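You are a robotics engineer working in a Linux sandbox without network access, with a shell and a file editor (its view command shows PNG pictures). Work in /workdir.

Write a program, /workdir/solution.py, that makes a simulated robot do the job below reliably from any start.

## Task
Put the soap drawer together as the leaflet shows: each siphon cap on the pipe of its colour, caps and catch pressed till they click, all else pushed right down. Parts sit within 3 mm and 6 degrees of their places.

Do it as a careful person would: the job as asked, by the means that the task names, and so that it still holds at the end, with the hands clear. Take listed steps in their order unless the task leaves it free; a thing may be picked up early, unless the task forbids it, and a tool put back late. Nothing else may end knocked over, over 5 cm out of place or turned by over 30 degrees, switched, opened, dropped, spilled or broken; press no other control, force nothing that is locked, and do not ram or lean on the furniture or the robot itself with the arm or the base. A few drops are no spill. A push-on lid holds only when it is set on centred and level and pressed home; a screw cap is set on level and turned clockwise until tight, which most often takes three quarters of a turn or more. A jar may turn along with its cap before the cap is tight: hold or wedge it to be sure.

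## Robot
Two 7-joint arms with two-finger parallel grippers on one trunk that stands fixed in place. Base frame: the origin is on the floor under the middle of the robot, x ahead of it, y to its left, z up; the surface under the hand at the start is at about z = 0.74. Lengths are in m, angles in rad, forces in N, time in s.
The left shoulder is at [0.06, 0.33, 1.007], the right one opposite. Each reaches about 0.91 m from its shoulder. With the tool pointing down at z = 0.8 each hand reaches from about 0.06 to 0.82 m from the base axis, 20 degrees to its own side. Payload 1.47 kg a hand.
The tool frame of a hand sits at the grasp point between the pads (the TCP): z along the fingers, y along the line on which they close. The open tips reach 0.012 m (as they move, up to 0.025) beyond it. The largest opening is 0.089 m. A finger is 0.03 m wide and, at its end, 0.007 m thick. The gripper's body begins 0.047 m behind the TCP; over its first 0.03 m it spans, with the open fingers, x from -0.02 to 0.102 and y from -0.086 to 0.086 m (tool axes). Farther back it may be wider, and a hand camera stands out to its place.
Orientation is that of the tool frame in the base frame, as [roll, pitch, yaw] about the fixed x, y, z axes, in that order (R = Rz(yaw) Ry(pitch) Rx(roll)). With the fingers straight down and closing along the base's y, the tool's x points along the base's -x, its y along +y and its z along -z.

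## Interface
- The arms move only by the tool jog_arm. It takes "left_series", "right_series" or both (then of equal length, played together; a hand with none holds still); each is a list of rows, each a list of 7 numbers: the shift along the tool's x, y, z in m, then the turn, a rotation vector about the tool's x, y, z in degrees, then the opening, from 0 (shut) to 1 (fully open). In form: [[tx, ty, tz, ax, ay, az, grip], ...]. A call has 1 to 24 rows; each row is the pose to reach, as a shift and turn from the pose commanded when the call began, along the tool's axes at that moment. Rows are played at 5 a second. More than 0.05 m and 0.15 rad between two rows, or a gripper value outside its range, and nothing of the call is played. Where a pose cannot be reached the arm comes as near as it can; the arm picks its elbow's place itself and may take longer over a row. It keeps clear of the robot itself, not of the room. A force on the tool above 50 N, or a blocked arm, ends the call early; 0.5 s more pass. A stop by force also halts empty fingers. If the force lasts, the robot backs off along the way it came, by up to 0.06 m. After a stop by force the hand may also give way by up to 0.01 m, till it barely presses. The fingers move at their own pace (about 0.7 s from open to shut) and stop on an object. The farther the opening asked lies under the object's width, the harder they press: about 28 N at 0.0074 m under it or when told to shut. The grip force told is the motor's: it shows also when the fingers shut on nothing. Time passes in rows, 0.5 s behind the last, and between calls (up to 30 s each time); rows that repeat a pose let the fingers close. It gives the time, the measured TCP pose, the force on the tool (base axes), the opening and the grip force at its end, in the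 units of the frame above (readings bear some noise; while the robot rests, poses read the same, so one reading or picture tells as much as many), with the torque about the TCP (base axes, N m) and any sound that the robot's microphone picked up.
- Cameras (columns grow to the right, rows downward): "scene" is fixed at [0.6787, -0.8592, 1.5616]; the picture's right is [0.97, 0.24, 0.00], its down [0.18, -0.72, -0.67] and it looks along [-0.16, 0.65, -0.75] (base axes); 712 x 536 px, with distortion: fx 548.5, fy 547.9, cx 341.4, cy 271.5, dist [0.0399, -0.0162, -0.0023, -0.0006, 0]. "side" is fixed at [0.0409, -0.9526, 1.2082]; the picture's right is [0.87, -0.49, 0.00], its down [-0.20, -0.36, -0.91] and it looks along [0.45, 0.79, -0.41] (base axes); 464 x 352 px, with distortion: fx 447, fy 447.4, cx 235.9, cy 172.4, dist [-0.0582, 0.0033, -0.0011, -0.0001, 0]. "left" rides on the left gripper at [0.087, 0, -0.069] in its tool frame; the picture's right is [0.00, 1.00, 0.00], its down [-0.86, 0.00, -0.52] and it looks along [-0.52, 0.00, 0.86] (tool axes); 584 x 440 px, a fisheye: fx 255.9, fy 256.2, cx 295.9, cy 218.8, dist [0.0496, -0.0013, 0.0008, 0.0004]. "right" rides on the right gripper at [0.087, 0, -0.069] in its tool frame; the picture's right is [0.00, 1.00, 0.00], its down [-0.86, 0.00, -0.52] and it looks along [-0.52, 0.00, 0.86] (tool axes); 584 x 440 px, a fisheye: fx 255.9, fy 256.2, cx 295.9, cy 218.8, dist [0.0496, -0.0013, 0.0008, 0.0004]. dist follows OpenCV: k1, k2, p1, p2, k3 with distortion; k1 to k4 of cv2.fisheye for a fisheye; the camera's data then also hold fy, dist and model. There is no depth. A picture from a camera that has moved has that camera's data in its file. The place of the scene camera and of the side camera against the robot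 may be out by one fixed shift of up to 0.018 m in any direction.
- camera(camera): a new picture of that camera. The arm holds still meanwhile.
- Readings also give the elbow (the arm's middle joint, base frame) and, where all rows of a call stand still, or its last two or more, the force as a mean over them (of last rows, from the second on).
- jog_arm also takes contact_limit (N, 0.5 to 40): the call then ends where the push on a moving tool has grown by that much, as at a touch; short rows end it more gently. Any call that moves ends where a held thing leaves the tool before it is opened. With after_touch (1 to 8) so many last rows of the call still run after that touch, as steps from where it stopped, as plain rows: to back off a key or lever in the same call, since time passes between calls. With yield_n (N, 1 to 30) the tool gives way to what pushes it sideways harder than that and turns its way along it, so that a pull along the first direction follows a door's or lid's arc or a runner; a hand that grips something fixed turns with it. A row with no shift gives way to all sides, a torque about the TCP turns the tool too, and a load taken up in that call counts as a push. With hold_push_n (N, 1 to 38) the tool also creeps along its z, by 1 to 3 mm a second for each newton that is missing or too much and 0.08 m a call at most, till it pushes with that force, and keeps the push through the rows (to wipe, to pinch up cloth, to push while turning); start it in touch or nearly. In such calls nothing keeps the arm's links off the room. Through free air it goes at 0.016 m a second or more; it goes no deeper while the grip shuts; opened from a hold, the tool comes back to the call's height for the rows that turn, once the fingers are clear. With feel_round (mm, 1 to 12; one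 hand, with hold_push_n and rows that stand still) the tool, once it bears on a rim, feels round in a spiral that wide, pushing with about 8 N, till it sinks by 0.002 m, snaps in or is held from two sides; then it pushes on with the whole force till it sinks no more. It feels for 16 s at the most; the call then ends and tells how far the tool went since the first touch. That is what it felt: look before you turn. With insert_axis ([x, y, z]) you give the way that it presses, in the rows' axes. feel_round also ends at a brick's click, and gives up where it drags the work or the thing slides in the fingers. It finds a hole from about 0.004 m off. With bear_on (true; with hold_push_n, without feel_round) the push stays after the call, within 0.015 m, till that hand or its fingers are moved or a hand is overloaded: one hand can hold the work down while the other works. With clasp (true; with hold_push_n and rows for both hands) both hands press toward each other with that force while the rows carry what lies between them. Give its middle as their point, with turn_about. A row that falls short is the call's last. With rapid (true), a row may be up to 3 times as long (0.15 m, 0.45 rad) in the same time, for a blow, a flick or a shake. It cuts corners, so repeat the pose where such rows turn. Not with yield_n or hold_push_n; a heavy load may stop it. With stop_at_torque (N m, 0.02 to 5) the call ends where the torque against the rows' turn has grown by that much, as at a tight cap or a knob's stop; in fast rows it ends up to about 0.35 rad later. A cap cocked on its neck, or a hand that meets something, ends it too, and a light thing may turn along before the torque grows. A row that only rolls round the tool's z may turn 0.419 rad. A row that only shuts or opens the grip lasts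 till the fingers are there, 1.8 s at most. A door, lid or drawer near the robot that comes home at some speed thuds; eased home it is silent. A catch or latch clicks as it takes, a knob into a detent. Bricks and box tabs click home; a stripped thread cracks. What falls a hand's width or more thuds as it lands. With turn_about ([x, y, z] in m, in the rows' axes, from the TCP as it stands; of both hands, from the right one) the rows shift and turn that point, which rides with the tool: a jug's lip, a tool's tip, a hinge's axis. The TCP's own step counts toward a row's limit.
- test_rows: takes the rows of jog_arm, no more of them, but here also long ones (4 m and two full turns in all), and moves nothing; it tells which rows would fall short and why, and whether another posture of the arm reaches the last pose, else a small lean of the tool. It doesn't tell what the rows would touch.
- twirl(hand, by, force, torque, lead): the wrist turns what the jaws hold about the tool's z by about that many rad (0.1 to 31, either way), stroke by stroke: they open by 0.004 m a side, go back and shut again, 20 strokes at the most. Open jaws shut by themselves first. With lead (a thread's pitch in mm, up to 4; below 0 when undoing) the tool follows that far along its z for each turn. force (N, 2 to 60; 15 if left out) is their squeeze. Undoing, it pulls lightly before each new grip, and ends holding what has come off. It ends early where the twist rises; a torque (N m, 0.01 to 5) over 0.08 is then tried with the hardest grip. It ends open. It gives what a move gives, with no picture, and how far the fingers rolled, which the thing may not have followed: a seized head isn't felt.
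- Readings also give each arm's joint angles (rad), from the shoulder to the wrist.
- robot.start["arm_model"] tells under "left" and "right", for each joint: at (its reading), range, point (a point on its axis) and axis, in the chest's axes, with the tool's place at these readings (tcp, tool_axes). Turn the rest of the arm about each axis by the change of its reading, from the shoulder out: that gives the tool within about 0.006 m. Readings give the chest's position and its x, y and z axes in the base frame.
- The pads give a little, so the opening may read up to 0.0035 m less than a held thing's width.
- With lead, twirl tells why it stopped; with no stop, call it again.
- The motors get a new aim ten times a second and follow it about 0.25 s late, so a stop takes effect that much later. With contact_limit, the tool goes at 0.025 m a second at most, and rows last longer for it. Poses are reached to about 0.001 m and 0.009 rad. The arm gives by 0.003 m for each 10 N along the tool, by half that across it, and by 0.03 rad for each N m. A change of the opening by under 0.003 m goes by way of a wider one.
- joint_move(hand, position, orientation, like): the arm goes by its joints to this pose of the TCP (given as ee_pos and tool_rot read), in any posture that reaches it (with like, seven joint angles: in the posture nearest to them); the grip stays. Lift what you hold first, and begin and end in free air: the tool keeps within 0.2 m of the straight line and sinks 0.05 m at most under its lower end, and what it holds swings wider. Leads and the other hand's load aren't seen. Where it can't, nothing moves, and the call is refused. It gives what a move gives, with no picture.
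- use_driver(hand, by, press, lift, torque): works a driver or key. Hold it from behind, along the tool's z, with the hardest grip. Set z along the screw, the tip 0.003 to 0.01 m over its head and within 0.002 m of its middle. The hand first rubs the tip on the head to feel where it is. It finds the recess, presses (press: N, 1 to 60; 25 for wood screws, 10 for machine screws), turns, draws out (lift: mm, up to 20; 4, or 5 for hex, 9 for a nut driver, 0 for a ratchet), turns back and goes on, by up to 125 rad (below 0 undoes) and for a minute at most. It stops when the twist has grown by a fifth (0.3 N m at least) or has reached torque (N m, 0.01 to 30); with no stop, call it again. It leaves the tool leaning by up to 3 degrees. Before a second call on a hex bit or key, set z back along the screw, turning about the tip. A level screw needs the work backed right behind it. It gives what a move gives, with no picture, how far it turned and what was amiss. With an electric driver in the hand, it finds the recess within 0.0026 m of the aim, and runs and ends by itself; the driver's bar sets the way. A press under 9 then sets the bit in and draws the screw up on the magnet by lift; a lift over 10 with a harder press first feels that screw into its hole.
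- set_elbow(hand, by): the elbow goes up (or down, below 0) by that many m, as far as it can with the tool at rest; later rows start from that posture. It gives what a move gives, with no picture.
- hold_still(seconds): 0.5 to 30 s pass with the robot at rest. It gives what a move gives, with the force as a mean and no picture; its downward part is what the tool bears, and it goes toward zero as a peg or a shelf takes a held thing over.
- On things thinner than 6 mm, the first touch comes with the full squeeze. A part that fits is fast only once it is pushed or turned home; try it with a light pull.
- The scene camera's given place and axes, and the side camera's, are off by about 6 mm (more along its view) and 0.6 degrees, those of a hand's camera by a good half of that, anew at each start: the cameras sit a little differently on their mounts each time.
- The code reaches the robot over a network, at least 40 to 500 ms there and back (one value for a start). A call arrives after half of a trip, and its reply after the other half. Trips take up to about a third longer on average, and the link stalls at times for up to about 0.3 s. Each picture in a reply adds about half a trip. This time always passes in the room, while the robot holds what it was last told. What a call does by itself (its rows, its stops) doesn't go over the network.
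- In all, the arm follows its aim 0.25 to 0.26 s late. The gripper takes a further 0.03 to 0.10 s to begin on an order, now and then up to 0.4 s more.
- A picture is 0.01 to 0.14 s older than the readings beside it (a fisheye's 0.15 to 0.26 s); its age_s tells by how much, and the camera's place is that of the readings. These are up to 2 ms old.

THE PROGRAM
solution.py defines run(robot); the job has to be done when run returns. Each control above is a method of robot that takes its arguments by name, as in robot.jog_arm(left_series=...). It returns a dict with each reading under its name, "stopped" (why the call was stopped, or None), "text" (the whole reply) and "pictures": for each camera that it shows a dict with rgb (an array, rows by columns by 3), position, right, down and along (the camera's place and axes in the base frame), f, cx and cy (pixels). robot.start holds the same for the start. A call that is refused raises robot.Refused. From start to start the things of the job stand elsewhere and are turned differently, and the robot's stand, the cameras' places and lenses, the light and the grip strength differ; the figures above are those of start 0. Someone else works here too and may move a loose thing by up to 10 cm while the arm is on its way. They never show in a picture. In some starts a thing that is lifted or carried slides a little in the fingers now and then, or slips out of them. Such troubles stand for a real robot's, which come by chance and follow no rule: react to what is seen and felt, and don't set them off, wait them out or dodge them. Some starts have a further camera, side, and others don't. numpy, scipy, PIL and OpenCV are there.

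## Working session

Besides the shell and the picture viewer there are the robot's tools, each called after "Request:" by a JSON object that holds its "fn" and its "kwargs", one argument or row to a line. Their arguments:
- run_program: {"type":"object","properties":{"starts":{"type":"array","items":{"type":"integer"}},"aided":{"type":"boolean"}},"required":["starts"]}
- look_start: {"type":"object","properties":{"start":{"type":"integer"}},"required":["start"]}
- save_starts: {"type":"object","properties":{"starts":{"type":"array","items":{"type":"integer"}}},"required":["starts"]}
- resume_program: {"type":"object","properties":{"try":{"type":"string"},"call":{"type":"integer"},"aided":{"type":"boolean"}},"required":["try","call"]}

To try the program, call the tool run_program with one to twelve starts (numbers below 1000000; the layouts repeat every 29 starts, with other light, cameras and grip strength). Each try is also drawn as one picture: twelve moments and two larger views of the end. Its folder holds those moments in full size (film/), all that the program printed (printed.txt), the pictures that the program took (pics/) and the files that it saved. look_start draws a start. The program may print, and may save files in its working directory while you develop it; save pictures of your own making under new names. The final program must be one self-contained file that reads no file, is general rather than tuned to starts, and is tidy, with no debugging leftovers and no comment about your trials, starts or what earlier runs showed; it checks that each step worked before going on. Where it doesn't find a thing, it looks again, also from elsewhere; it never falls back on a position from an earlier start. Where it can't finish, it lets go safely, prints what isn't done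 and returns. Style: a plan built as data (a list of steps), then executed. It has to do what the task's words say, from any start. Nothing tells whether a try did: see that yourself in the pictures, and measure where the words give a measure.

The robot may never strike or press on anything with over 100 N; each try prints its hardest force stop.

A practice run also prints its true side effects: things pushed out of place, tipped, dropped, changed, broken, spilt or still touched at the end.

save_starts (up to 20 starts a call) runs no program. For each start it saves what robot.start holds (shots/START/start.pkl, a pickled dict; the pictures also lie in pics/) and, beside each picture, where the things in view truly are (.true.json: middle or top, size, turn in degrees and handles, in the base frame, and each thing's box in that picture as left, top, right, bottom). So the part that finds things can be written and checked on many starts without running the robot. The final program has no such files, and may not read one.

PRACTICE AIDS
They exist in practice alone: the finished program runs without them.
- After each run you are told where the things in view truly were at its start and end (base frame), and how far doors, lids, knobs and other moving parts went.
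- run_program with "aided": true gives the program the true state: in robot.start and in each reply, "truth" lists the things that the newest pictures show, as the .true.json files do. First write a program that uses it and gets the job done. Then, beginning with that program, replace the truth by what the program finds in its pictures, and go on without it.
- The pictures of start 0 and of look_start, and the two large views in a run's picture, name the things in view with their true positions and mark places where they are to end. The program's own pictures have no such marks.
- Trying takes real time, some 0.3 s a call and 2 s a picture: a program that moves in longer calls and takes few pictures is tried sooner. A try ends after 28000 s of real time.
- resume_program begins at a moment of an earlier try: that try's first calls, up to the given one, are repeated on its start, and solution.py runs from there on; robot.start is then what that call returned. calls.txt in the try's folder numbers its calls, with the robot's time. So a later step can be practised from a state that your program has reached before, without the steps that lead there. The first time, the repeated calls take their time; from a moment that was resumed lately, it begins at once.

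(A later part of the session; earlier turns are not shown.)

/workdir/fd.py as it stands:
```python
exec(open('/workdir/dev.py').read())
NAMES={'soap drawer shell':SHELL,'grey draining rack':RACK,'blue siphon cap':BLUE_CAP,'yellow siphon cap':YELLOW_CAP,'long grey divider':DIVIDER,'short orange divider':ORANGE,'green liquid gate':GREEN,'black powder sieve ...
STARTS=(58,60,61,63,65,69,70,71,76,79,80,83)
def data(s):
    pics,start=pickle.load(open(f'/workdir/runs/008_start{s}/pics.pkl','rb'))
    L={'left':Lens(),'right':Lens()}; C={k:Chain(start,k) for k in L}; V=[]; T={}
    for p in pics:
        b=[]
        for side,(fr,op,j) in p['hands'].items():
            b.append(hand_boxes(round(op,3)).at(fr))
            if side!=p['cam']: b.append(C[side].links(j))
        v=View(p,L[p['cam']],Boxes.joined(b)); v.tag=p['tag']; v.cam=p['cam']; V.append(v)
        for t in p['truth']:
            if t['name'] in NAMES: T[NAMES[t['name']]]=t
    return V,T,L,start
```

```bash
cd /workdir; cat src/90_act* src/95_plan*; cat tail.py; cat rp.py; cat build.sh; cat L; cat ed.py
```

```text
# ---------------------------------------------------------------- handling things

HOVER = 0.064
TOUCH, DRAG, PUSHES = 5.0, 14.0, (10.0, 15.0, 21.0, 28.0)
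NUDGES = np.array([(0, 0), (0, 0), (1, 0), (-1, 0), (0, 1), (0, -1)]) * 0.0012


def draw_back(hand, distance=BACK_OFF):
    hand.follow(glide(hand.frame, backed(hand.frame, distance), 0.009))


def lift(hand, height):
    hand.follow(glide(hand.frame, shifted(hand.frame, height * Z), 0.009))


def seize(cell, kind, stand, views, squarely=True):
    """Comes up to a thing, makes sure by one more look that it is still there, and shuts the fingers on it."""
    hand, giver, before = stand.hand, cell.holder(kind), cell.where(kind)
    hand.asked = stand.opening
    travel(cell, hand, backed(stand.tool, BACK_OFF), aside=not giver)
    view = picture(cell, hand)
    if not remeasure(cell, kind, [view], keep=False) or not remeasure(cell, kind, [view] + views):
        raise Trouble(f"the {kind.name} is no longer where it was seen")
    thing = cell.where(kind) @ inverse(before) @ stand.thing
    if kind.fold > 2:
        thing[:3, :3] = turn(swing_between(stand.thing[:3, 2], thing[:3, 2])) @ stand.thing[:3, :3]
    tool = thing @ stand.grasp.frame
    if gap(tool, stand.tool)[0] > 0.005 or gap(tool, stand.tool)[1] > 0.12:
        raise Trouble(f"the {kind.name} has moved")
    hand.trim(backed(tool, 0.03), 0.0007)
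    if hand.feel(tool, TOUCH) or gap(hand.frame, tool)[0] < 0.003:
        hand.trim(tool, 0.0007)
        hand.set_opening(0)
        load = Load(kind, Grasp(inverse(thing) @ hand.frame, stand.grasp.width))
        if not squarely or load.fills(hand.opening):
            hand.load = load
            return
        hand.set_opening(stand.opening)
    draw_back(hand)
    raise Trouble(f"the fingers did not get hold of the {kind.name}")


def take(cell, kind, pick, views):
    seize(cell, kind, pick, views)
    lift(pick.hand, 0.04)
    check_load(cell, pick.hand)


def let_go(cell, hand, opening):
    cell.note(hand.load.kind, hand.held())
    hand.load = None
    hand.set_opening(opening)
    draw_back(hand)


def put_down(cell, place):
    hand = place.hand
    travel(cell, hand, shifted(place.tool, 0.03 * Z))
    hand.feel(shifted(place.tool, -0.006 * Z), TOUCH / 2, 0.002)
    check_load(cell, hand)
    let_go(cell, hand, place.opening)


def watch(cell, hand, earlier=()):
    """Pictures of a held thing, by its own hand's camera and by the other's."""
    own = picture(cell, hand)
    other = look_at(cell, [cell.other(hand)], hand.load.kind, hand.held(), 0.2, [own, *earlier])
    hand.rest()
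    check_load(cell, hand)
    return [own] + [other] * bool(other)


def hand_over(cell, giver, taker):
    """Passes a thing on in the air, once the pictures show that it is held as was thought."""
    kind, grasp = giver.load.kind, giver.load.grasp
    travel(cell, giver, taker.thing @ grasp.frame)
    views = watch(cell, giver)
    views += watch(cell, giver, views[1:])[1:]
    if not gauge(cell, giver, views, turned=True):
        raise Trouble(f"the {kind.name} was not seen in the hand")
    if gap(grasp.frame, giver.load.grasp.frame)[1] > 0.15 or gap(grasp.frame, giver.load.grasp.frame)[0] > 0.02:
        return
    seize(cell, kind, Stand(taker.hand, taker.grasp, giver.held(), taker.opening), views[1:])
    let_go(cell, giver, grasp.width + 0.012)
    park(cell, giver)


def slide(cell, kind, pick, tool):
    """Slides a thing over the table by as much as the tool's frame lies from the pick."""
    seize(cell, kind, pick, [], squarely=False)
    pick.hand.feel(shifted(pick.hand.frame, (tool - pick.tool)[:3, 3]), DRAG, 0.005)
    let_go(cell, pick.hand, pick.opening)
    locate(cell, kind)


def follow_shell(cell, views):
    """Brings the shell's frame up to date from pictures of the work on it."""
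    if not remeasure(cell, SHELL, views):
        locate(cell, SHELL)
        raise Trouble("the shell had to be found again")


def push_home(hand, step, height):
    """Pushes harder and harder until the part clicks, or is down by the given measure of its height."""
    for force in PUSHES if step.clicks else PUSHES[:2]:
        hand.push(force)
        if hand.clicked if step.clicks else height() < 0.001:
            break
    hand.push(1.0, 5)


def insert(cell, step, place):
    """Lines a held part up over its place, feels it in and pushes it home; true if it clicked."""
    hand, seat = place.hand, inverse(cell.at[SHELL]) @ place.thing

    def aim(height, nudge=(0, 0)):
        return cell.at[SHELL] @ pose((*nudge, height)) @ seat @ hand.load.grasp.frame

    def height():
        return hand.held()[2, 3] - TABLE - seat[2, 3]

    travel(cell, hand, aim(HOVER - seat[2, 3]))
    views, hand.clicked = watch(cell, hand), False
    for nudge in NUDGES:
        follow_shell(cell, views)
        gauge(cell, hand, views)
        if gap(aim(0), place.tool)[0] > 0.012 or gap(aim(0), place.tool)[1] > 0.1:
            return False
        hand.trim(aim(height(), nudge), 0.001)
        if hand.feel(aim(step.entry + 0.003, nudge), TOUCH):
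            hand.trim(aim(step.entry + 0.003, nudge), 0.0003, step.lever)
            hand.feel(aim(-0.002, nudge), TOUCH, 0.002)
        check_load(cell, hand)
        if height() < step.entry - 0.005:
            push_home(hand, step, height)
            reached = cell.at[SHELL] @ pose(max(0.0, height()) * Z) @ seat
            let_go(cell, hand, place.opening)
            cell.note(step.kind, reached)
            return hand.clicked
        lift(hand, max(0.006, HOVER - seat[2, 3] - height()))
        views = [picture(cell, each) for each in (hand, cell.other(hand))[:len(views)]]
    raise Trouble(f"the {step.kind.name} would not go in")


def press(cell, step):
    """Presses a part home with the shut fingers; true if it clicked."""
    stand = next(iter(all_stands(cell, step.kind, cell.at[step.kind], grasps_of(step.kind, True), (0,))), None)
    if stand is None:
        raise Trouble(f"no hand gets at the {step.kind.name} to press it")
    hand, home = stand.hand, stand.tool[2, 3] - misplacement(cell, step)[1]
    hand.asked, hand.clicked = 0.0, False
    travel(cell, hand, shifted(stand.tool, 0.03 * Z))
    hand.trim(shifted(stand.tool, 0.006 * Z), 0.0007)
    if not hand.feel(shifted(stand.tool, Z * (home - 0.005 - stand.tool[2, 3])), TOUCH, 0.002):
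        push_home(hand, step, lambda: hand.frame[2, 3] - home)
    lift(hand, 0.04)
    return hand.clicked


def misplacement(cell, step):
    """How far a part is beside its place, how far above it, and by how much it is turned."""
    goal, frame = cell.at[SHELL] @ step.place, cell.at[step.kind]
    off = carry(frame, step.kind.shape.middle) - carry(goal, step.kind.shape.middle)
    angle = min(gap(same, goal)[1] for same in step.kind.alike(frame))
    return np.linalg.norm(off[:2]), off[2], np.arccos(min(1, frame[2, 2])) if step.kind.fold > 2 else angle


def inspect(cell, step):
    """Looks at a part in the shell from two sides; gives the views if they show it there."""
    views, frame = [], cell.at[step.kind]
    for _ in range(2):
        views += filter(None, [look_at(cell, nearest_hands(cell, frame[:3, 3]), step.kind, frame, 0.17, views)])
    follow_shell(cell, views)
    return remeasure(cell, step.kind, views) and views

# ---------------------------------------------------------------- the plan

@dataclass
class Step:
    """A part, its place in the shell's frame, how far above that it first meets its guides, and whether it clicks."""
    kind: Kind
    place: np.ndarray
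    entry: float
    clicks: bool = False

    @property
    def lever(self):
        return np.linalg.norm(self.kind.shape.corners[:, :2], axis=1).max().clip(0.03, 0.06)


def at(x, y, z, degrees=0):
    return standing(x / 1000, y / 1000, z / 1000, np.radians(degrees))


PLAN = [
    Step(BLUE_CAP, at(41, -28, 12), entry=0.022, clicks=True),
    Step(YELLOW_CAP, at(41, 60, 12), entry=0.022, clicks=True),
    Step(DIVIDER, at(5, 0, 3), entry=0.049),
    Step(ORANGE, at(40.75, 0, 3, 90), entry=0.049),
    Step(GREEN, at(-35.75, 45.3, 3, 90), entry=0.049),
    Step(SIEVE, at(-35.75, 73.2, 3), entry=0.049),
    Step(CUP, at(-36, -40, 3), entry=0.008),
    Step(COVER, at(40.75, -51, 40), entry=0.012),
    Step(CATCH, at(41, 113.6, 24), entry=0.016, clicks=True),
    Step(PANEL, at(0, -111.5, 0), entry=0.052),
]


def steady_rests(kind):
    """The ways of resting in which a thing can be left on the table."""
    sizes = [np.ptp(carry(rest, kind.shape.corners), axis=0) for rest in rests_of(kind)]
    return [rest for k, (rest, size) in enumerate(zip(rests_of(kind), sizes))
            if size[2] < 1.5 * size[:2].min() or k == 0 and kind.stands]


def best_way(cell, step, picks):
    """The plainest way on for a part: its name, the pick that it begins with, and the stand that it leads to."""
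    kind, goal = step.kind, cell.at[SHELL] @ step.place
    direct = best_carry(cell, kind, picks, goal)
    ways = (("carry", lambda: direct and (kind.stands or direct[1].cost < 1.0) and direct),
            ("put down", lambda: kind.stands and best_stopover(cell, kind, picks, rests_of(kind)[:1], goal)),
            ("hand over", lambda: best_handover(cell, kind, picks, goal)),
            ("carry", lambda: direct),
            ("put down", lambda: best_stopover(cell, kind, picks, steady_rests(kind))))
    return next(((name, *pair) for name, way in ways if (pair := way())), (None, None, None))


def holding(hand):
    return [Stand(hand, hand.load.grasp, hand.held(), hand.opening)]


def fetch(cell, steps, views):
    """Picks a part up; where it or its place is hard to reach, it or the shell is slid nearer first."""
    step, kind = steps[0], steps[0].kind
    picks = picks_of(cell, kind, cell.at[kind])
    pair = best_carry(cell, kind, picks, cell.at[SHELL] @ step.place)
    if not pair or pair[1].cost > 0.6:
        if move := (ease(cell, step, cell.at[SHELL]) < 0 or step is steps[-1]) and shell_slide(cell, steps):
            return slide(cell, SHELL, *move)
        if move := (not picks or picks[0].cost > 1.2 and not kind.stands) and nearer_slide(cell, kind, picks):
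            return slide(cell, kind, *move)
    pick = best_way(cell, step, picks)[1]
    if pick is None:
        raise Trouble(f"no hand can get hold of the {kind.name}")
    take(cell, kind, pick, views)


def deliver(cell, step, hand):
    """Takes a held part on toward its place; true if it clicked in."""
    way, _, stand = best_way(cell, step, holding(hand))
    if way == "carry":
        return insert(cell, step, stand)
    if way is None:
        raise Trouble(f"there is no way on for the {step.kind.name}")
    put_down(cell, stand) if way == "put down" else hand_over(cell, hand, stand)
    return False


def is_over_place(cell, step):
    if step.kind not in cell.at:
        return False
    aside, above, angle = misplacement(cell, step)
    return aside < 0.004 and above < step.entry - 0.003 and angle < 0.15


def carry_out(cell, steps):
    """Works at the first of the steps until the pictures show it done; false if that does not come about."""
    step, clicked, presses = steps[0], False, 0
    for _ in range(24):
        try:
            if hand := cell.holder(step.kind):
                clicked, presses = deliver(cell, step, hand), 0
                continue
            views = is_over_place(cell, step) and inspect(cell, step) or locate(cell, step.kind)
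            placed = clicked or is_over_place(cell, step)
            down = placed and misplacement(cell, step)[1] < 0.0018
            if clicked or down and (presses or not step.clicks):
                cell.fitted.append(step.kind)
                return True
            if placed and presses < 2:
                presses += 1
                clicked = press(cell, step)
            else:
                fetch(cell, steps, views)
        except Trouble as trouble:
            print(f"{step.kind.name}: {trouble}")
    return False


def stand_clear(cell):
    """Puts down whatever is still held, and takes both hands away."""
    for hand in cell.hands:
        with contextlib.suppress(Trouble):
            if hand.load and (pair := best_stopover(cell, hand.load.kind, holding(hand), steady_rests(hand.load.kind))):
                put_down(cell, pair[1])
        with contextlib.suppress(Trouble):
            park(cell, hand)


def run(robot):
    cell, left = Cell(robot), list(PLAN)
    for _ in range(3):
        try:
            take_stock(cell)
        except Trouble as trouble:
            print(trouble)
            continue
        while left and carry_out(cell, left):
            left.pop(0)
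        break
    stand_clear(cell)
    print("Not done: " + ", ".join(step.kind.name for step in left) if left else "The drawer is put together.")


# ================= dev harness =================
import pickle, time, traceback, sys
LOG=open('log.txt','w'); np.set_printoptions(precision=2,suppress=True,linewidth=200)
NAMES={'soap drawer shell':SHELL,'grey draining rack':RACK,'blue siphon cap':BLUE_CAP,'yellow siphon cap':YELLOW_CAP,'long grey divider':DIVIDER,'short orange divider':ORANGE,'green liquid gate':GREEN,'black powder sieve':SIEVE,'purple gel cup':CUP,'teal softener cover':COVER,'red release catch':CATCH,'white front panel':PANEL}
ST=dict(t=0,n=0,depth=0,cell=None,pic=0,truth={})
def log(*a): print('%4d %5.0f'%(ST['n'],ST['t']),' '*ST['depth'],*a,file=LOG,flush=True)
def brief(x):
    if isinstance(x,Kind): return x.name
    if isinstance(x,Hand): return x.side
    if isinstance(x,Step): return x.kind.name
    if isinstance(x,Stand): return '[%s w%.0f o%.0f t%.0f c%.2f]'%(x.hand.side[0],x.grasp.width*1000,x.opening*1000,np.degrees(np.arccos(min(1,-x.tool[2,2]))),x.cost)
    if isinstance(x,(bool,np.bool_,str,type(None))): return str(x)
    if isinstance(x,float): return '%.4g'%x
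    return ''
def fr(F): return '%s r%s'%(np.round(F[:3,3]*1000,1),np.round(np.degrees(turn_of(F[:3,:3])),1))
def traced(name,after=None):
    f=globals()[name]
    def g(*a,**k):
        log(name,*filter(None,map(brief,a))); ST['depth']+=1
        try: r=f(*a,**k)
        except Trouble as e: log('TROUBLE',e); raise
        finally: ST['depth']-=1
        if after: after(r,*a)
        return r
    globals()[name]=g
def state(c):
    return dict(at={k.name:F for k,F in c.at.items()},fitted=[k.name for k in c.fitted],hands={h.side:dict(frame=h.frame,opening=h.opening,joints=h.joints,lens=(h.lens.twist,h.lens.weight,h.lens.cast),camera=h.camera,load=h.load and (h.load.kind.name,h.load.grasp.frame,h.load.grasp.width)) for h in c.hands},ground=c.ground and (c.ground.inland.astype(np.float32),vars(c.ground.back_row)))
class Spy:
    def __init__(s,r): s.r=r; s.start=r.start; s.Refused=r.Refused
    def __getattr__(s,name):
        def call(**k):
            rep=getattr(s.r,name)(**k); ST['n']+=1; ST['t']=rep.get('time',ST['t'])
            for t in rep.get('truth') or []:
                if t['name'] in NAMES: ST['truth'][NAMES[t['name']]]=t
            odd={q:v for q,v in rep.items() if q not in s.start and q not in ('truth','every row is in reach') and 'mean' not in q and 'joints allow' not in q and q!='taken' and 'stopped in' not in q}
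            if (rep['stopped'] and 'as much as was asked' not in rep['stopped'] or odd) and name!='test_rows': log('~',name,str(rep['stopped'])[:120],str(odd)[:120])
            if name=='test_rows' and odd: log('~ short',str(odd)[:140])
            if name=='camera':
                ST['pic']+=1; pickle.dump((rep['pictures'][k['camera']],k['camera'],state(ST['cell']),rep.get('truth')),open('p%03d.pkl'%ST['pic'],'wb'))
            return rep
        return call
_picture=picture
def picture(cell,hand):
    v=_picture(cell,hand); v.tag='%s%d'%(hand.side[0],ST['pic']); return v
_refit=refit
def refit(cell,kind,views,frames):
    f=_refit(cell,kind,views,frames); k=int(np.argmin([gap(f.frame,F)[1] for F in frames])); t=ST['truth'].get(kind)
    log('refit',kind.name,','.join(v.tag for v in views),'%.2f'%f.score,'alt%d'%k*bool(k),'d',np.round((f.frame-frames[k])[:3,3]*1000,1),'%.1fdeg'%np.degrees(gap(f.frame,frames[k])[1]),*(['err',np.round(1000*(carry(f.frame,kind.shape.middle)-t['centre']))] if t else [])); return f
_adjust=adjust
def adjust(fits,*a,**k):
    r=_adjust(fits,*a,**k); ST.setdefault('scores',[]).append(round(float(fits[0].score),2)); return r
_gauge=gauge
def gauge(cell,hand,views,**k):
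    g=hand.load.grasp.frame; ST['scores']=[]; r=_gauge(cell,hand,views,**k)
    log('gauge',','.join(v.tag for v in views),r,ST['scores'][:4],max(ST['scores']),fr(inverse(hand.load.grasp.frame)@g)); return r
_search=search
def search(cell,kind,*a):
    f=_search(cell,kind,*a); t=ST['truth'].get(kind)
    if f is None or f.score<0.3 or kind is DIVIDER or len(a)>2 or (t and np.linalg.norm(carry(f.frame,kind.shape.middle)-t['centre'])>0.005): log('search',kind.name,f and ('%.2f'%f.score,fr(f.frame)),t and t['centre'])
    return f
_feel=Hand.feel
def feel(h,target,limit,*a):
    r=_feel(h,target,limit,*a); log('feel',limit,r,'left',np.round((h.frame-target)[:3,3]*1000,1),'F',h.force,*(['z%.1f'%((h.held()[2,3]-TABLE)*1000)] if h.load else [])); return r
Hand.feel=feel
_open=Hand.set_opening
def set_opening(h,o): _open(h,o); log('opening %.1f -> %.1f'%(o*1000,h.opening*1000),'F',h.force)
Hand.set_opening=set_opening
for n in ('take_stock','locate','seize','put_down','hand_over','slide','press','unwind','survey','stand_clear'): traced(n)
traced('insert',lambda r,*a: log('clicked',r))
traced('inspect',lambda r,c,s: log('=> seen',bool(r),'off',fr(inverse(c.at[SHELL]@s.place)@c.at[s.kind]),np.array(misplacement(c,s))*[1000,1000,57.3]))
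traced('carry_out',lambda r,c,s: log('==== DONE' if r else '==== FAILED',s[0].kind.name))
_Cell=Cell
def Cell(r): ST['cell']=_Cell(r); return ST['cell']
_run=run
def print(*a,_p=print,**k):
    if k: return _p(*a,**k)
    log('PRINT',*a); ST['bad']=ST.get('bad',0)+1
    if ST['bad']>=MAXBAD or 'shell was not' in a[0]: raise RuntimeError('abort')
MAXBAD=4
_push=Hand.push
def push(h,f,*a):
    _push(h,f,*a); log('push',f,'F',h.force,'tool',np.round(h.frame[:3,3]*1000,1),*(['z%.1f'%((h.held()[2,3]-TABLE)*1000)] if h.load else []))
Hand.push=push
def run(robot):
    pickle.dump(dict(robot.start),open('start.pkl','wb'))
    try: _run(Spy(robot))
    except RuntimeError: log('ABORT')
    except Exception: log(traceback.format_exc()); sys.stdout.write(traceback.format_exc()[-300:])
    pickle.dump(state(ST['cell']),open('end.pkl','wb')); log('cpu',time.process_time())
exec(open('/workdir/fd.py').read())
import sys
BY={k.name:k for k in NAMES.values()}
def load(run,n):
    """cell as it was at picture n, and the view"""
    d=glob.glob(f'/workdir/runs/{run}')[0]
    class R: start=pickle.load(open(d+'/start.pkl','rb'))
    p,side,st,truth=pickle.load(open(d+'/p%03d.pkl'%n,'rb'))
    c=Cell(R); c.at={BY[k]:F for k,F in st['at'].items()}; c.fitted=[BY[k] for k in st['fitted']]; c.truth={NAMES[t['name']]:t for t in truth or [] if t['name'] in NAMES}
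    for h in c.hands:
        s=st['hands'][h.side]; h.frame,h.opening,h.joints,h.camera=s['frame'],s['opening'],s['joints'],s['camera']; h.asked=h.opening
        h.lens.twist,h.lens.weight,h.lens.cast=s['lens']
        if s['load']: h.load=Load(BY[s['load'][0]],Grasp(s['load'][1],s['load'][2]))
    if st['ground']:
        g=Ground.__new__(Ground); g.grid=plane_grid(WORK_AREA,TABLE,0.005); g.inland=st['ground'][0]; g.back_row=Boxes(**st['ground'][1]); c.ground=g
    h=c.hands[side=='right']; R.camera=lambda camera:{'pictures':{camera:p}}
    v=picture(c,h); v.tag=side[0]+str(n); v.raw=p; return c,v
def crop(v,kind,F,size=(380,330),pad=25,blockers=None,reach=2):
    """overlay: green = edge found near the model, red = not"""
    pts=v.pixels(carry(F,kind.shape.corners)); lo=np.maximum(pts.min(0)-pad,0).astype(int); hi=np.minimum(pts.max(0)+pad,v.rgb.shape[1::-1]).astype(int)
    if (hi-lo).min()<4: return np.zeros((10,10,3),np.uint8)
    sc=min(size[0]/(hi-lo)[0],size[1]/(hi-lo)[1]); M=np.array([[sc,0,-lo[0]*sc],[0,sc,-lo[1]*sc]],float)
    im=cv2.warpAffine((v.rgb*255).astype(np.uint8),M,tuple(((hi-lo)*sc).astype(int).tolist()),flags=cv2.INTER_CUBIC)
    e=find_edges(v,kind.shape,F,blockers or Boxes.joined([]),reach)
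    if e:
        good=ramp(e.trust,0.07,0.3)*np.exp(-(misfit(e,F)[0]/0.9)**2)
        for u,g,o in zip((v.pixels(carry(F,e.points))-lo)*sc,good,e.outline): cv2.circle(im,(int(u[0]*16),int(u[1]*16)),20 if o else 12,(0,255,0) if g>0.4 else (255,0,0),-1,cv2.LINE_AA,4)
    return im
def strip(run,ns,kind,fn='v/a.png',n=4,**k):
    ims=[]
    for i in ns:
        c,v=load(run,i); ims.append(crop(v,kind,c.where(kind),blockers=c.screens(kind),**k))
    sheet(ims,n,fn,list(ns))
#!/bin/sh
cd /workdir; cat src/[0-9]*.py > solution.py
[ "$1" = dev ] && cat tail.py >> solution.py
python -c "compile(open('solution.py').read(),'s','exec')" && wc -l solution.py
#!/bin/sh
grep -v -E "PRINT" /workdir/runs/$1/log.txt | tail -n +${2:-1} | head -${3:-60} | cut -c1-170
def sub(f,a,b,n=1):
    f='/workdir/'+(f if '.' in f else __import__('glob').glob('/workdir/src/'+f+'*')[0][9:]); s=open(f).read(); assert a in s,(f,a); open(f,'w').write(s.replace(a,b,n))
def redo(f,name,new):
    """replace a top-level def/class"""
    import re
    f=__import__('glob').glob('/workdir/src/'+f+'*')[0]; s=open(f).read()
    m=re.search(r'^(@[^\n]*\n)*(def|class) '+name+r'\b.*?(?=\n\n\n|\n\Z)',s,re.S|re.M); assert m,name
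    s=s[:m.start()]+new.strip('\n')+s[m.end():]; open(f,'w').write(s.replace('\n\n\n\n\n\n','\n\n\n'))
```

```bash
cd /workdir; ls runs; grep -l "left the tool" runs/*/log.txt runs/*/printed.txt 2>/dev/null; grep -h "left the tool" runs/*/log.txt | cut -c1-200; cat fd.py; cat mock.py
```

```text
003_start1
004_start1
005_start1
005_start3
005_start4
005_start5
005_start6
005_start7
006_start13
006_start24
006_start6
006_start8
007_start29
007_start31
007_start32
007_start47
008_start58
008_start60
008_start61
008_start63
008_start65
008_start69
008_start70
008_start71
008_start76
008_start79
008_start80
008_start83
009_start103
009_start109
009_start87
009_start95
010_start109
011_start103
011_start109
011_start87
011_start95
runs/011_start95/log.txt
 238   380    ~ jog_arm stopped in row 11 (left hand): the held thing left the tool; the commanded pose is now the measured one {}
exec(open('/workdir/dev.py').read())
NAMES={'soap drawer shell':SHELL,'grey draining rack':RACK,'blue siphon cap':BLUE_CAP,'yellow siphon cap':YELLOW_CAP,'long grey divider':DIVIDER,'short orange divider':ORANGE,'green liquid gate':GREEN,'black powder sieve':SIEVE,'purple gel cup':CUP,'teal softener cover':COVER,'red release catch':CATCH,'white front panel':PANEL}
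STARTS=(58,60,61,63,65,69,70,71,76,79,80,83)
def data(s):
    pics,start=pickle.load(open(f'/workdir/runs/008_start{s}/pics.pkl','rb'))
    L={'left':Lens(),'right':Lens()}; C={k:Chain(start,k) for k in L}; V=[]; T={}
    for p in pics:
        b=[]
        for side,(fr,op,j) in p['hands'].items():
            b.append(hand_boxes(round(op,3)).at(fr))
            if side!=p['cam']: b.append(C[side].links(j))
        v=View(p,L[p['cam']],Boxes.joined(b)); v.tag=p['tag']; v.cam=p['cam']; V.append(v)
        for t in p['truth']:
            if t['name'] in NAMES: T[NAMES[t['name']]]=t
    return V,T,L,start
# planner-only mock over the saved layouts
exec(open('/workdir/fd.py').read())
import sys
class G:
    grid=plane_grid(WORK_AREA,TABLE,0.005)
    def __init__(s,back): s.back=back; s.back_row=Boxes.spanning([[(back,1.3),(-0.25,0.3),(TABLE-0.01,TABLE+0.27)],[(1.0,1.3),(-0.7,0.7),(TABLE-0.01,TABLE+0.27)]])
    def margin(s,p): return np.minimum(np.minimum(p[...,0]-0.27,s.back-p[...,0]),0.6-np.abs(p[...,1]))
def layout(s,variant=0):
    d={}
    for f in glob.glob(f'/workdir/shots/{s}/pics/*.true.json'):
        for t in json.load(open(f))['things']: d[t['name']]=t
    class R: start=pickle.load(open(f'/workdir/shots/{s}/start.pkl','rb'))
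    cell=Cell(R)
    for n,k in NAMES.items():
        if n not in d: continue
        t=d[n]; yaw=np.radians(t['yaw']+90*(k in (ORANGE,GREEN))); sg=1 if variant%2 else -1
        Rm=turn(yaw*Z)@turn(sg*np.radians(t['tilt'])*Y)
        if k is DIVIDER and t['tilt']>60: Rm=turn(yaw*Z)@turn(sg*np.pi/2*Y); t['centre'][2]=max(t['centre'][2],0.7475)
        F=pose(t['centre']-Rm@k.shape.middle,Rm)
        if t['tilt']==0 and F[2,3]<TABLE+0.002: F[2,3]=TABLE
        cell.at[k]=F
    back=max(carry(F,k.shape.corners)[:,0].max() for k,F in cell.at.items() if abs(F[1,3])<0.3)+0.09
    cell.ground=G(back); return cell
def show(st): return '%s w%.0f t%.0f c%.2f'%(st.hand.side[0],st.grasp.width*1000,np.degrees(np.arccos(min(1,-st.tool[2,2]))),st.cost)
if __name__=='__main__':
  for s in map(int,sys.argv[1:]):
    cell=layout(s,s); out=[]; t0=time.time()
    def locate(c,k): return []
    def take(c,k,p,v): p.hand.frame=p.tool; p.hand.load=Load(k,p.grasp); cur.append('pick '+show(p))
    def slide(c,k,p,t): d=(t-p.tool)[:3,3]; cur.append('SLIDE %s %s %s'%(k.name[-5:],show(p),np.round(d[:2]*100,1))); c.note(k,shifted(c.at[k],d))
    def put_down(c,p): cur.append('PUT '+show(p)+str(np.round(p.thing[:2,3],2))); c.note(p.hand.load.kind,p.thing); p.hand.load=None
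    def hand_over(c,g,t): cur.append('HAND '+show(t)); t.hand.load=Load(g.load.kind,t.grasp); t.hand.frame=t.tool; g.load=None
    def insert(c,st,p): cur.append('in '+show(p)); c.note(st.kind,p.thing); p.hand.load=None; return True
    for k,step in enumerate(PLAN):
        cur=[]; ok=False
        if step.kind not in cell.at: out.append(step.kind.name+' unseen'); cell.at[step.kind]=cell.at[SHELL]@step.place; cell.fitted.append(step.kind); continue
        try:
            for _ in range(8):
                h=cell.holder(step.kind)
                if h:
                    if deliver(cell,step,h): ok=True; break
                else: fetch(cell,PLAN[k:],[])
        except Trouble as e: cur.append('FAIL '+str(e))
        for h in cell.hands: h.load=None
        cell.at[step.kind]=cell.at[SHELL]@step.place; cell.fitted.append(step.kind)
        tot=sum(float(c.split(' c')[1][:4]) for c in cur if ' c' in c and 'FAIL' not in c and 'SLIDE' not in c)
        if not ok or len(cur)>2+(step.kind is DIVIDER) or tot>1.0 or len(sys.argv)<4: out.append(step.kind.name.split()[-1 if step.kind not in (ORANGE,) else 0]+': '+', '.join(cur)+('' if ok else ' !!!'))
    print(s,'%.0fs'%(time.time()-t0),' | '.join(out),flush=True)
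```

```bash
cd /workdir; ./L 011_start87 1 400 | cut -c1-140 | grep -v "opening\|push " | head -230
```

```text
   0     0  take_stock
   0     0   survey
  57    98   search long grey divider ('0.50', '[709.6 -17.9 747.9] r[-12.5  94.2  13.8]') [0.733, -0.011, 0.748]
  57    98  carry_out
  57    98   locate blue cap
  60   124    refit blue cap r17 0.43  d [-0.  1. -0.] 2.7deg err [-0.  0. -0.]
  60   124   seize blue cap [l w24 o40 t0 c0.00]
  66   140    refit blue cap l18 0.59  d [-0.7 -0.8  0. ] 4.4deg err [-1. -1. -0.]
  66   140    refit blue cap l18,r17 0.52  d [-0.3 -0.5 -0.1] 12.3deg err [-1. -0. -0.]
  69   146    feel 5.0 True left [1.1 0.3 0.8] F [-0.4  0.1  0.6]
  73   152   insert blue cap [l w24 o31 t0 c0.00]
  80   163    refit shell l19,r20 0.44  d [0.1 0.3 0.1] 0.1deg err [-1.  1.  0.]
  80   163    gauge l19,r20 True [0.33, 0.23, 0.28, 0.3] 0.34 [-7.5 -0.3  1.6] r[0.1 9.  0. ]
  80   163   clicked False
  80   163   insert blue cap [l w24 o31 t9 c0.05]
  89   184    refit shell l21,r22 0.49  d [ 0.2 -0.2  0. ] 0.1deg err [-1.  0.  0.]
  89   184    gauge l21,r22 True [0.43, 0.31, 0.34, 0.34] 0.46 [ 3.9 -0.5  1. ] r[-0.1 -5.1  0. ]
  91   189    feel 5.0 True left [ 0.1 -1.4  0.1] F [-1.1  0.3  0. ] z37.2
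  98   199    feel 5.0 True left [-1.4 -0.7  1.4] F [0.9 0.4 3.5] z11.5
  99   201    ~ jog_arm None {'heard': 'snap'}
 102   207   clicked True
 102   207   inspect blue cap
 110   219    refit shell r23,r24 0.60  d [-0.4 -0.6 -0.2] 0.1deg err [-1.  1. -0.]
 110   219    refit blue cap r23,r24 0.65  d [-0.5 -0.9 -1.6] 4.2deg err [-1.  0. -2.]
 110   219   => seen True off [ 0.3 -0.1 -1.3] r[ 0.3  0.5 -4.2] [ 0.43 -1.33  0.58]
 110   219  ==== DONE blue cap
 110   219  carry_out
 110   219   locate yellow cap
 113   222    refit yellow cap r25 0.55  d [ 0.4  1.6 -0. ] 11.2deg err [ 0.  0. -0.]
 113   222   seize yellow cap [r w24 o40 t0 c0.00]
 116   229    refit yellow cap r26 0.56  d [-0.7  0.2  0. ] 13.0deg err [-1.  0. -0.]
 116   229    refit yellow cap r26,r25 0.57  d [-0.6  0.1 -0. ] 0.4deg err [-0.  0. -0.]
 119   234    feel 5.0 True left [ 0.4  0.3 -2.7] F [-0.3 -0.8  0.2]
 122   239   insert yellow cap [r w24 o31 t0 c0.00]
 131   253    refit shell r27,l28 0.48  d [ 0.7 -0.1  0.1] 0.1deg err [-0.  1. -0.]
 131   253    gauge r27,l28 True [0.5, 0.19, 0.31, 0.34] 0.51 [-0.1  0.7  0.3] r[ 0.4 -2.4 -0.1]
 133   258    feel 5.0 True left [-1.   0.   0.5] F [-0.8  0.3  0.6] z37.5
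 136   264    feel 5.0 False left [ 0.5 -0.7  3.1] F [-0.3  0.   1.3] z13.1
 137   266    ~ jog_arm None {'heard': 'snap'}
 140   272   clicked True
 140   272   inspect yellow cap
 148   283    refit shell r29,r30 0.63  d [-1.7 -0.7  0.1] 0.1deg err [-1.  0.  0.]
 148   283    refit yellow cap r29,r30 0.64  d [-1.3 -0.6 -1. ] 4.9deg err [-1. -0. -1.]
 148   283   => seen True off [ 0.1  0.4 -1.1] r[ 0.1  0.3 -5. ] [ 0.34 -1.1   0.3 ]
 148   283  ==== DONE yellow cap
 148   283  carry_out
 148   283   locate long grey divider
 151   287    refit long grey divider r31 0.72  d [-2.   0.2 -2.7] 6.4deg err [-2.  0. -2.]
 155   297    refit long grey divider r31,r32 0.55  d [1.2 0.2 4.3] 5.8deg err [-1.  0. -0.]
 155   297   seize long grey divider [l w48 o64 t23 c0.95]
 158   303    refit long grey divider l33 0.74  d [ 1.4 -0.7 -2.4] 4.1deg err [ 0. -0. -1.]
 158   303    refit long grey divider l33,r31,r32 0.43  d [-0.   0.  -0.2] 0.2deg err [-1.  0. -0.]
 161   309    feel 5.0 True left [-1.7  1.7 -1.5] F [ 1.4  1.1 -0.6]
 164   314   hand_over left [r w3 o19 t45 c0.00]
 180   347    gauge l34,r35,r37 True [0.53, 0.44, 0.4, 0.4] 0.53 [-1.3 -0.9  0.4] r[-2.9  0.3  1.1]
 180   347    seize long grey divider [r w3 o19 t42 c0.00]
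 183   352     gauge r38 True [0.57] 0.57 [0. 0. 0.] r[0. 0. 0.]
 183   352     gauge r38,r35,r37 True [0.58] 0.58 [-0.5 -0.2  0. ] r[-0.2  0.1  0. ]
 186   357     feel 5.0 True left [-0.7 -0.2 -0.3] F [-0.9 -0.4 -0.1]
 193   369   insert long grey divider [r w3 o10 t0 c0.00]
 201   379    refit shell r39,l40 0.58  d [ 1.  -0.1  0. ] 0.1deg err [-0. -0.  0.]
 201   379    gauge r39,l40 True [0.48, 0.17, 0.22, 0.39] 0.48 [ 1.5 -0.2 -0.4] r[ 0.4 -0.3  0.3]
 202   383    feel 5.0 True left [1.1 0.1 1.5] F [0.3 0.3 0.2] z56.6
 207   394    feel 5.0 False left [-0.1  1.4  3.4] F [-0.1 -1.2  0.6] z4.5
 212   404   clicked False
 212   404   inspect long grey divider
 220   416    refit shell r41,r42 0.60  d [-1.2  1.  -0.1] 0.4deg err [-0.  0. -0.]
 220   416    refit long grey divider r41,r42 0.52  d [-1.3  0.6 -0.6] 0.7deg err [0. 0. 0.]
 220   416   => seen True off [ 0.4 -0.2  1.1] r[ 0.1 -0.4  0.1] [0.32 1.06 0.45]
 220   416  ==== DONE long grey divider
 220   416  carry_out
 220   416   locate orange divider
 223   420    refit orange divider l43 0.72  d [2.5 1.4 0.7] 1.5deg err [1. 0. 1.]
 228   433    refit orange divider l43,l44 0.68  d [-1.8 -0.4 -0.7] 0.7deg err [-0. -0.  0.]
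 228   433   seize orange divider [l w3 o19 t0 c0.00]
 232   444    refit orange divider l45 0.77  d [0.7 0.8 0.4] 0.5deg err [0. 1. 1.]
 232   444    refit orange divider l45,l43,l44 0.71  d [ 0.7  0.2 -0. ] 0.7deg err [ 0. -0.  0.]
 235   450    feel 5.0 True left [ 0.2  0.5 -0.4] F [-0.3 -1.  -0.2]
 237   454   insert orange divider [l w3 o10 t0 c0.38]
 247   474    refit shell l46,r47 0.55  d [-0.3 -0.2  0.2] 0.1deg err [-1. -0.  0.]
 247   474    gauge l46,r47 True [0.73] 0.73 [ 0.3 -0.1  0.9] r[ 0.2 -0.3 -0.5]
 249   477    feel 5.0 True left [-0.1 -0.7 -0.6] F [ 0.3  0.3 -0.3] z54.5
 255   489    feel 5.0 True left [-0.8 -0.   2.1] F [ 0.6 -0.3  2.5] z3.2
 259   496   clicked False
 259   496   inspect orange divider
 270   518    refit shell r48,r49 0.41  d [-3.3 -0.1 -0.1] 1.1deg err [ 2. -0.  0.]
 270   518    refit orange divider r48,r49 0.47  d [-0.7  1.7  0.6] 6.9deg err [ 2.  1. -0.]
 270   518   => seen True off [3.2 2.  0.9] r[  10.6    2.  -179.2] [1.48 0.73 6.88]
 270   518  ==== DONE orange divider
 270   518  carry_out
 270   518   locate green gate
 273   523    refit green gate l50 0.64  d [0.5 1.  1.8] 0.9deg err [ 1. -0.  1.]
 276   530    refit green gate l50,l51 0.66  d [-1.2  0.2 -0.5] 0.7deg err [ 0. -0.  0.]
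 276   530   seize green gate [l w3 o19 t1 c0.00]
 280   542    refit green gate l52 0.76  d [0.1 0.6 0.5] 0.5deg err [0. 0. 1.]
 280   542    refit green gate l52,l50,l51 0.71  d [ 0.  -0.1 -0.1] 0.4deg err [ 0. -0.  0.]
 284   548    feel 5.0 True left [-0.1 -1.2  0.5] F [-0.2 -0.1 -0.3]
 288   554   insert green gate [l w3 o10 t0 c0.00]
 299   578    refit shell l53,r54 0.45  d [-1.6 -0.7  0.7] 0.1deg err [ 0. -1.  1.]
 299   578    gauge l53,r54 True [0.75] 0.75 [-0.1  0.5  1. ] r[ 0.2  0.7 -0.5]
 301   581    feel 5.0 True left [-0.2 -1.7 -1.1] F [ 0.3 -0.2 -0.2] z54.7
 308   594    feel 5.0 True left [0.8 0.2 1.7] F [0.8 0.5 3.1] z3.5
 312   602   clicked False
 312   602   inspect green gate
 320   616    refit shell r55,r56 0.69  d [-0.9  0.7 -0.7] 0.1deg err [-1.  1.  0.]
 320   616    refit green gate r55,r56 0.58  d [ 0.   5.9 -0.3] 0.2deg err [-0.  5. -0.]
 320   616   => seen True off [0.6 5.2 1. ] r[  0.3   0.  179.9] [5.28 1.01 0.18]
 320   616   seize green gate [l w3 o19 t0 c0.00]
 325   627    refit green gate l57 0.69  d [ 1. -1. -0.] 0.3deg err [ 1.  4. -0.]
 325   627    refit green gate l57,r55,r56 0.52  d [ 0.2 -3.6 -0.5] 1.6deg err [ 0.  2. -0.]
 327   632    feel 5.0 True left [1.6 3.  0. ] F [-1.  -0.6 -0.4]
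 330   636   insert green gate [l w3 o10 t1 c0.00]
 338   649    refit shell l58,r59 0.54  d [ 0.1  0.6 -0. ] 0.2deg err [-2.  0.  0.]
 338   649    gauge l58,r59 True [0.75] 0.75 [2.3 0.4 0.5] r[ 0.4 -1.2 -0.7]
 341   653    feel 5.0 True left [1.4 0.2 0.3] F [ 0.4 -0.1 -0.4] z55.4
 344   661    feel 5.0 True left [ 0.5 -1.5  2.4] F [-0.3  0.4  2.9] z3.5
 348   669   clicked False
 348   669   inspect green gate
 356   683    refit shell r60,r61 0.66  d [-0.1 -0.7 -0.1] 0.0deg err [-1.  0. -0.]
 356   683    refit green gate r60,r61 0.68  d [-0.1 -1.4  0.3] 0.8deg err [-1.  0. -0.]
 356   683   => seen True off [ 0.  -0.7  0.9] r[  0.2  -0.2 179.3] [0.71 0.91 0.76]
 356   683  ==== DONE green gate
 356   683  carry_out
 356   683   locate black sieve
 359   690    refit black sieve r62 0.47  d [-0.1  0.3 -0.2] 1.1deg err [-1. -0. -0.]
 359   690   seize black sieve [r w5 o21 t0 c0.14]
 362   695    refit black sieve r63 0.47  d [0.5 0.2 0. ] 0.5deg err [-1. -0.  0.]
 362   695    refit black sieve r63,r62 0.45  d [0.3 0.1 0.1] 0.3deg err [-1. -0.  0.]
 365   700    feel 5.0 True left [-0.7  0.5  1.3] F [-0.1  0.6  1. ]
 369   707   insert black sieve [r w5 o12 t0 c0.00]
 378   727    refit shell r64,l65 0.54  d [ 0.7 -0.2  0.1] 0.0deg err [-1.  0.  0.]
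 378   727    gauge r64,l65 True [0.6] 0.6 [ 1.2  0.3 -0.3] r[ 0.2  0.4 -0.6]
 379   728    feel 5.0 True left [ 0.2 -0.2 -0.3] F [ 1.3  0.1 -0.2] z54.8
 387   742    feel 5.0 False left [0.4 1.  3.5] F [ 0.6 -0.6  0.2] z4.6
 392   752   clicked False
 392   752   inspect black sieve
 401   770    refit shell r66,r67 0.69  d [0.5 1.  0.2] 0.2deg err [-1.  0.  0.]
 401   770    refit black sieve r66,r67 0.58  d [-0.6  0.9  0.8] 1.9deg err [-1.  0.  1.]
 401   770   => seen True off [-0.1 -1.2  1.9] r[-1.5 -0.6 -0.8] [0.74 1.88 1.82]
 401   770   press black sieve
 411   788    feel 5.0 False left [-1.2  1.2  5.9] F [0.5 0.3 0.4]
 414   794   inspect black sieve
 422   809    refit shell r68,r69 0.67  d [ 0.5 -0.4 -0.1] 0.1deg err [-1. -0.  0.]
 422   809    refit black sieve r68,r69 0.63  d [-0.4 -1.  -2.6] 1.9deg err [-1.  1. -1.]
 422   809   => seen True off [ 0.5 -2.1 -0.6] r[-1.4  1.4 -0.9] [ 1.91 -0.61  2.16]
 422   809  ==== DONE black sieve
 422   809  carry_out
 422   809   locate purple cup
 425   813    refit purple cup r70 0.58  d [-0.7 -0.8 -0.1] 0.9deg err [-1. -1.  0.]
 425   813   seize purple cup [r w60 o76 t0 c0.00]
 428   818    refit purple cup r71 0.49  d [-0.1  0.6  0.1] 1.2deg err [-1. -0.  0.]
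 428   818    refit purple cup r71,r70 0.52  d [0.1 0.3 0. ] 1.0deg err [-1. -1.  0.]
 432   825    feel 5.0 True left [-0.   1.6  2.1] F [ 0.1 -0.7  0.5]
 435   830   insert purple cup [r w60 o67 t0 c0.00]
 443   844    refit shell r72,l73 0.53  d [ 0.9  0.  -0. ] 0.2deg err [ 0. -0.  0.]
 443   844    gauge r72,l73 True [0.49, 0.4, 0.47, 0.49] 0.51 [ 0.5 -0.7 -0.1] r[-0.5  1.4 -0.2]
 445   849    feel 5.0 True left [1.3 0.1 1.3] F [-0.4  0.7  0.6] z15.5
 452   858    feel 5.0 True left [-0.2  0.7  3.4] F [-1.1 -0.3  4.2] z4.6
 457   868   clicked False
 457   868   inspect purple cup
 465   879    refit shell r74,r75 0.69  d [-0.8 -0.7  0.1] 0.1deg err [-1.  0.  0.]
 465   879    refit purple cup r74,r75 0.78  d [-0.2 -0.5  0.6] 0.4deg err [-1.  0.  1.]
 465   879   => seen True off [-0.1  0.5  1.9] r[ 0.4  0.1 -0. ] [0.33 1.86 0.45]
 465   879   press purple cup
 472   894    feel 5.0 False left [-0.8 -1.2  5.9] F [-0.4  0.6  0. ]
 475   900   inspect purple cup
 483   913    refit shell r76,r77 0.69  d [ 0.1  0.  -0.1] 0.0deg err [-1.  0.  0.]
 483   913    refit purple cup r76,r77 0.80  d [ 0.1  0.1 -0.1] 0.2deg err [-1.  0.  1.]
 483   913   => seen True off [-0.2  0.5  1.9] r[ 0.3 -0.   0. ] [0.44 1.85 0.32]
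 483   913   press purple cup
 492   929    feel 5.0 False left [-0.4 -0.1  6.3] F [0.2 0.4 0. ]
 495   935   inspect purple cup
 503   949    refit shell r78,r79 0.57  d [0.1 0.9 0.1] 0.1deg err [-1.  1.  0.]
 503   949    refit purple cup r78,r79 0.73  d [-0.7 -0.1 -0.4] 2.1deg err [-1.  1.  1.]
 503   949   => seen True off [ 0.8 -0.2  1.3] r[-0.8 -1.7  0.3] [0.27 1.31 1.92]
 503   949  ==== DONE purple cup
 503   949  carry_out
 503   949   locate teal cover
 506   953    refit teal cover r80 0.64  d [-0.2  0.9 -0.3] 0.1deg err [-1.  1.  0.]
 506   953   seize teal cover [r w36 o52 t0 c0.00]
 509   956    refit teal cover r81 0.59  d [-0.2 -0.3  0. ] 0.0deg err [-1.  0.  0.]
 509   956    refit teal cover r81,r80 0.62  d [-0.1 -0.2 -0.1] 0.0deg err [-1.  0.  0.]
 512   962    feel 5.0 True left [1.  0.  0.1] F [ 0.1 -1.   0.6]
 516   968   insert teal cover [r w36 o43 t0 c0.00]
 523   979    refit shell r82,l83 0.50  d [ 2.3 -0.5 -0.7] 0.1deg err [ 1.  1. -0.]
 523   979    gauge r82,l83 True [0.44, 0.06, 0.15, 0.46] 0.46 [ 0.1 -0.7 -0.2] r[-0.7  0.3 -0. ]
 526   984    feel 5.0 True left [ 0.4  0.8 -0.8] F [-0.2  0.7  0. ] z53.7
 528   988    feel 5.0 False left [-1.4 -0.1  2.3] F [0.1 0.6 1.1] z40.0
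 532   996   clicked False
 532   996   inspect teal cover
 540  1008    refit shell r84,r85 0.60  d [-1.5 -0.5  0.4] 0.3deg err [-2.  0. -0.]
 540  1008    refit teal cover r84,r85 0.59  d [-1.4 -1.   0.2] 0.7deg err [-1. -0.  0.]
 540  1008   => seen True off [ 0.3 -0.  -0. ] r[ 0.3 -0.3 -0.8] [ 0.22 -0.04  0.89]
 540  1008  ==== DONE teal cover
 540  1008  carry_out
 540  1008   locate red catch
 543  1014    refit red catch l86 0.57  d [-0.1  0.4 -0. ] 2.5deg err [ 0.  0. -0.]
 543  1014   seize red catch [l w28 o44 t24 c0.49]
 547  1023    refit red catch l87 0.60  d [0.1 0.4 0. ] 0.3deg err [ 0.  1. -0.]
 547  1023    refit red catch l87,l86 0.61  d [0.1 0.2 0. ] 0.2deg err [ 0.  1. -0.]
 550  1029    feel 5.0 True left [ 1.9 -2.5  0.4] F [0.3 0.5 0.4]
 553  1034   insert red catch [l w28 o35 t24 c0.35]
 555  1037    unwind left
 566  1056    refit shell l88,r89 0.49  d [ 0.8  1.2 -0. ] 0.5deg err [-1.  1. -0.]
 566  1056    gauge l88,r89 True [0.53] 0.53 [-0.7 -1.6  0.4] r[-0.3 -1.7 -0.3]
 568  1059    feel 5.0 True left [ 0.1  1.3 -1.3] F [ 0.5  0.7 -0.1] z41.6
 572  1066    ~ jog_arm None {'heard': 'snap'}
 572  1066    feel 5.0 True left [-0.1 -0.6  2.7] F [-1.2  0.   2.8] z24.6
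 576  1073   clicked True
 576  1073   inspect red catch
 584  1087    refit shell r90,r91 0.56  d [-0.6 -1.4 -0. ] 0.1deg err [-1. -0. -0.]
 584  1087    refit red catch r90,r91 0.40  d [ 1.2 -1.2  0.5] 4.6deg err [-0. -0. -0.]
 584  1087   => seen True off [-0.1  1.7  1. ] r[ 4.2  1.2 -1.3] [0.72 0.97 4.59]
 584  1087  ==== DONE red catch
 584  1087  carry_out
 584  1087   locate white front panel
 587  1092    refit white front panel r92 0.33  d [-1.1 -1.  -0. ] 1.6deg err [-3. -1. -0.]
 587  1092    search white front panel ('0.54', '[ 375.4 -540.5  752.6] r[-59.   80.1 -81.8]') [0.456, -0.552, 0.774]
 590  1098    refit white front panel r92,r93 0.29  d [2.3 0.6 1.1] 0.7deg err [-46.   2. -20.]
 590  1098    search white front panel ('0.54', '[ 455.8 -552.   739.8] r[-0.  0. 74.]') [0.456, -0.552, 0.774]
 593  1105    refit white front panel r93,r94 0.64  d [-0.1 -0.4  0.1] 0.1deg err [-2.  0. -0.]
 593  1105   seize white front panel [r w12 o28 t0 c0.14]
 596  1111    refit white front panel r95 0.63  d [0.9 0.3 0.1] 0.1deg err [-1.  0. -0.]
 596  1111    refit white front panel r95,r93,r94 0.61  d [ 0.6 -0.2 -0. ] 0.0deg err [-1. -0. -0.]
 598  1115    feel 5.0 True left [-1.4 -0.7  0.5] F [ 0.7 -0.3 -0.3]
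 601  1120   insert white front panel [r w12 o19 t0 c0.00]
 610  1140    refit shell r96,l97 0.60  d [ 1.7 -0.2  0.2] 0.3deg err [ 0. -0.  0.]
 610  1140    gauge r96,l97 True [0.7] 0.7 [ 0.5 -1.5 -1. ] r[-1.3  0.2 -0.4]
 614  1145    feel 5.0 True left [-0.1  0.1 -1.5] F [-0.4 -0.2 -0.9] z53.6
 619  1156    feel 5.0 False left [0.5 0.2 4. ] F [ 0.4 -0.2 -0.3] z2.0
```

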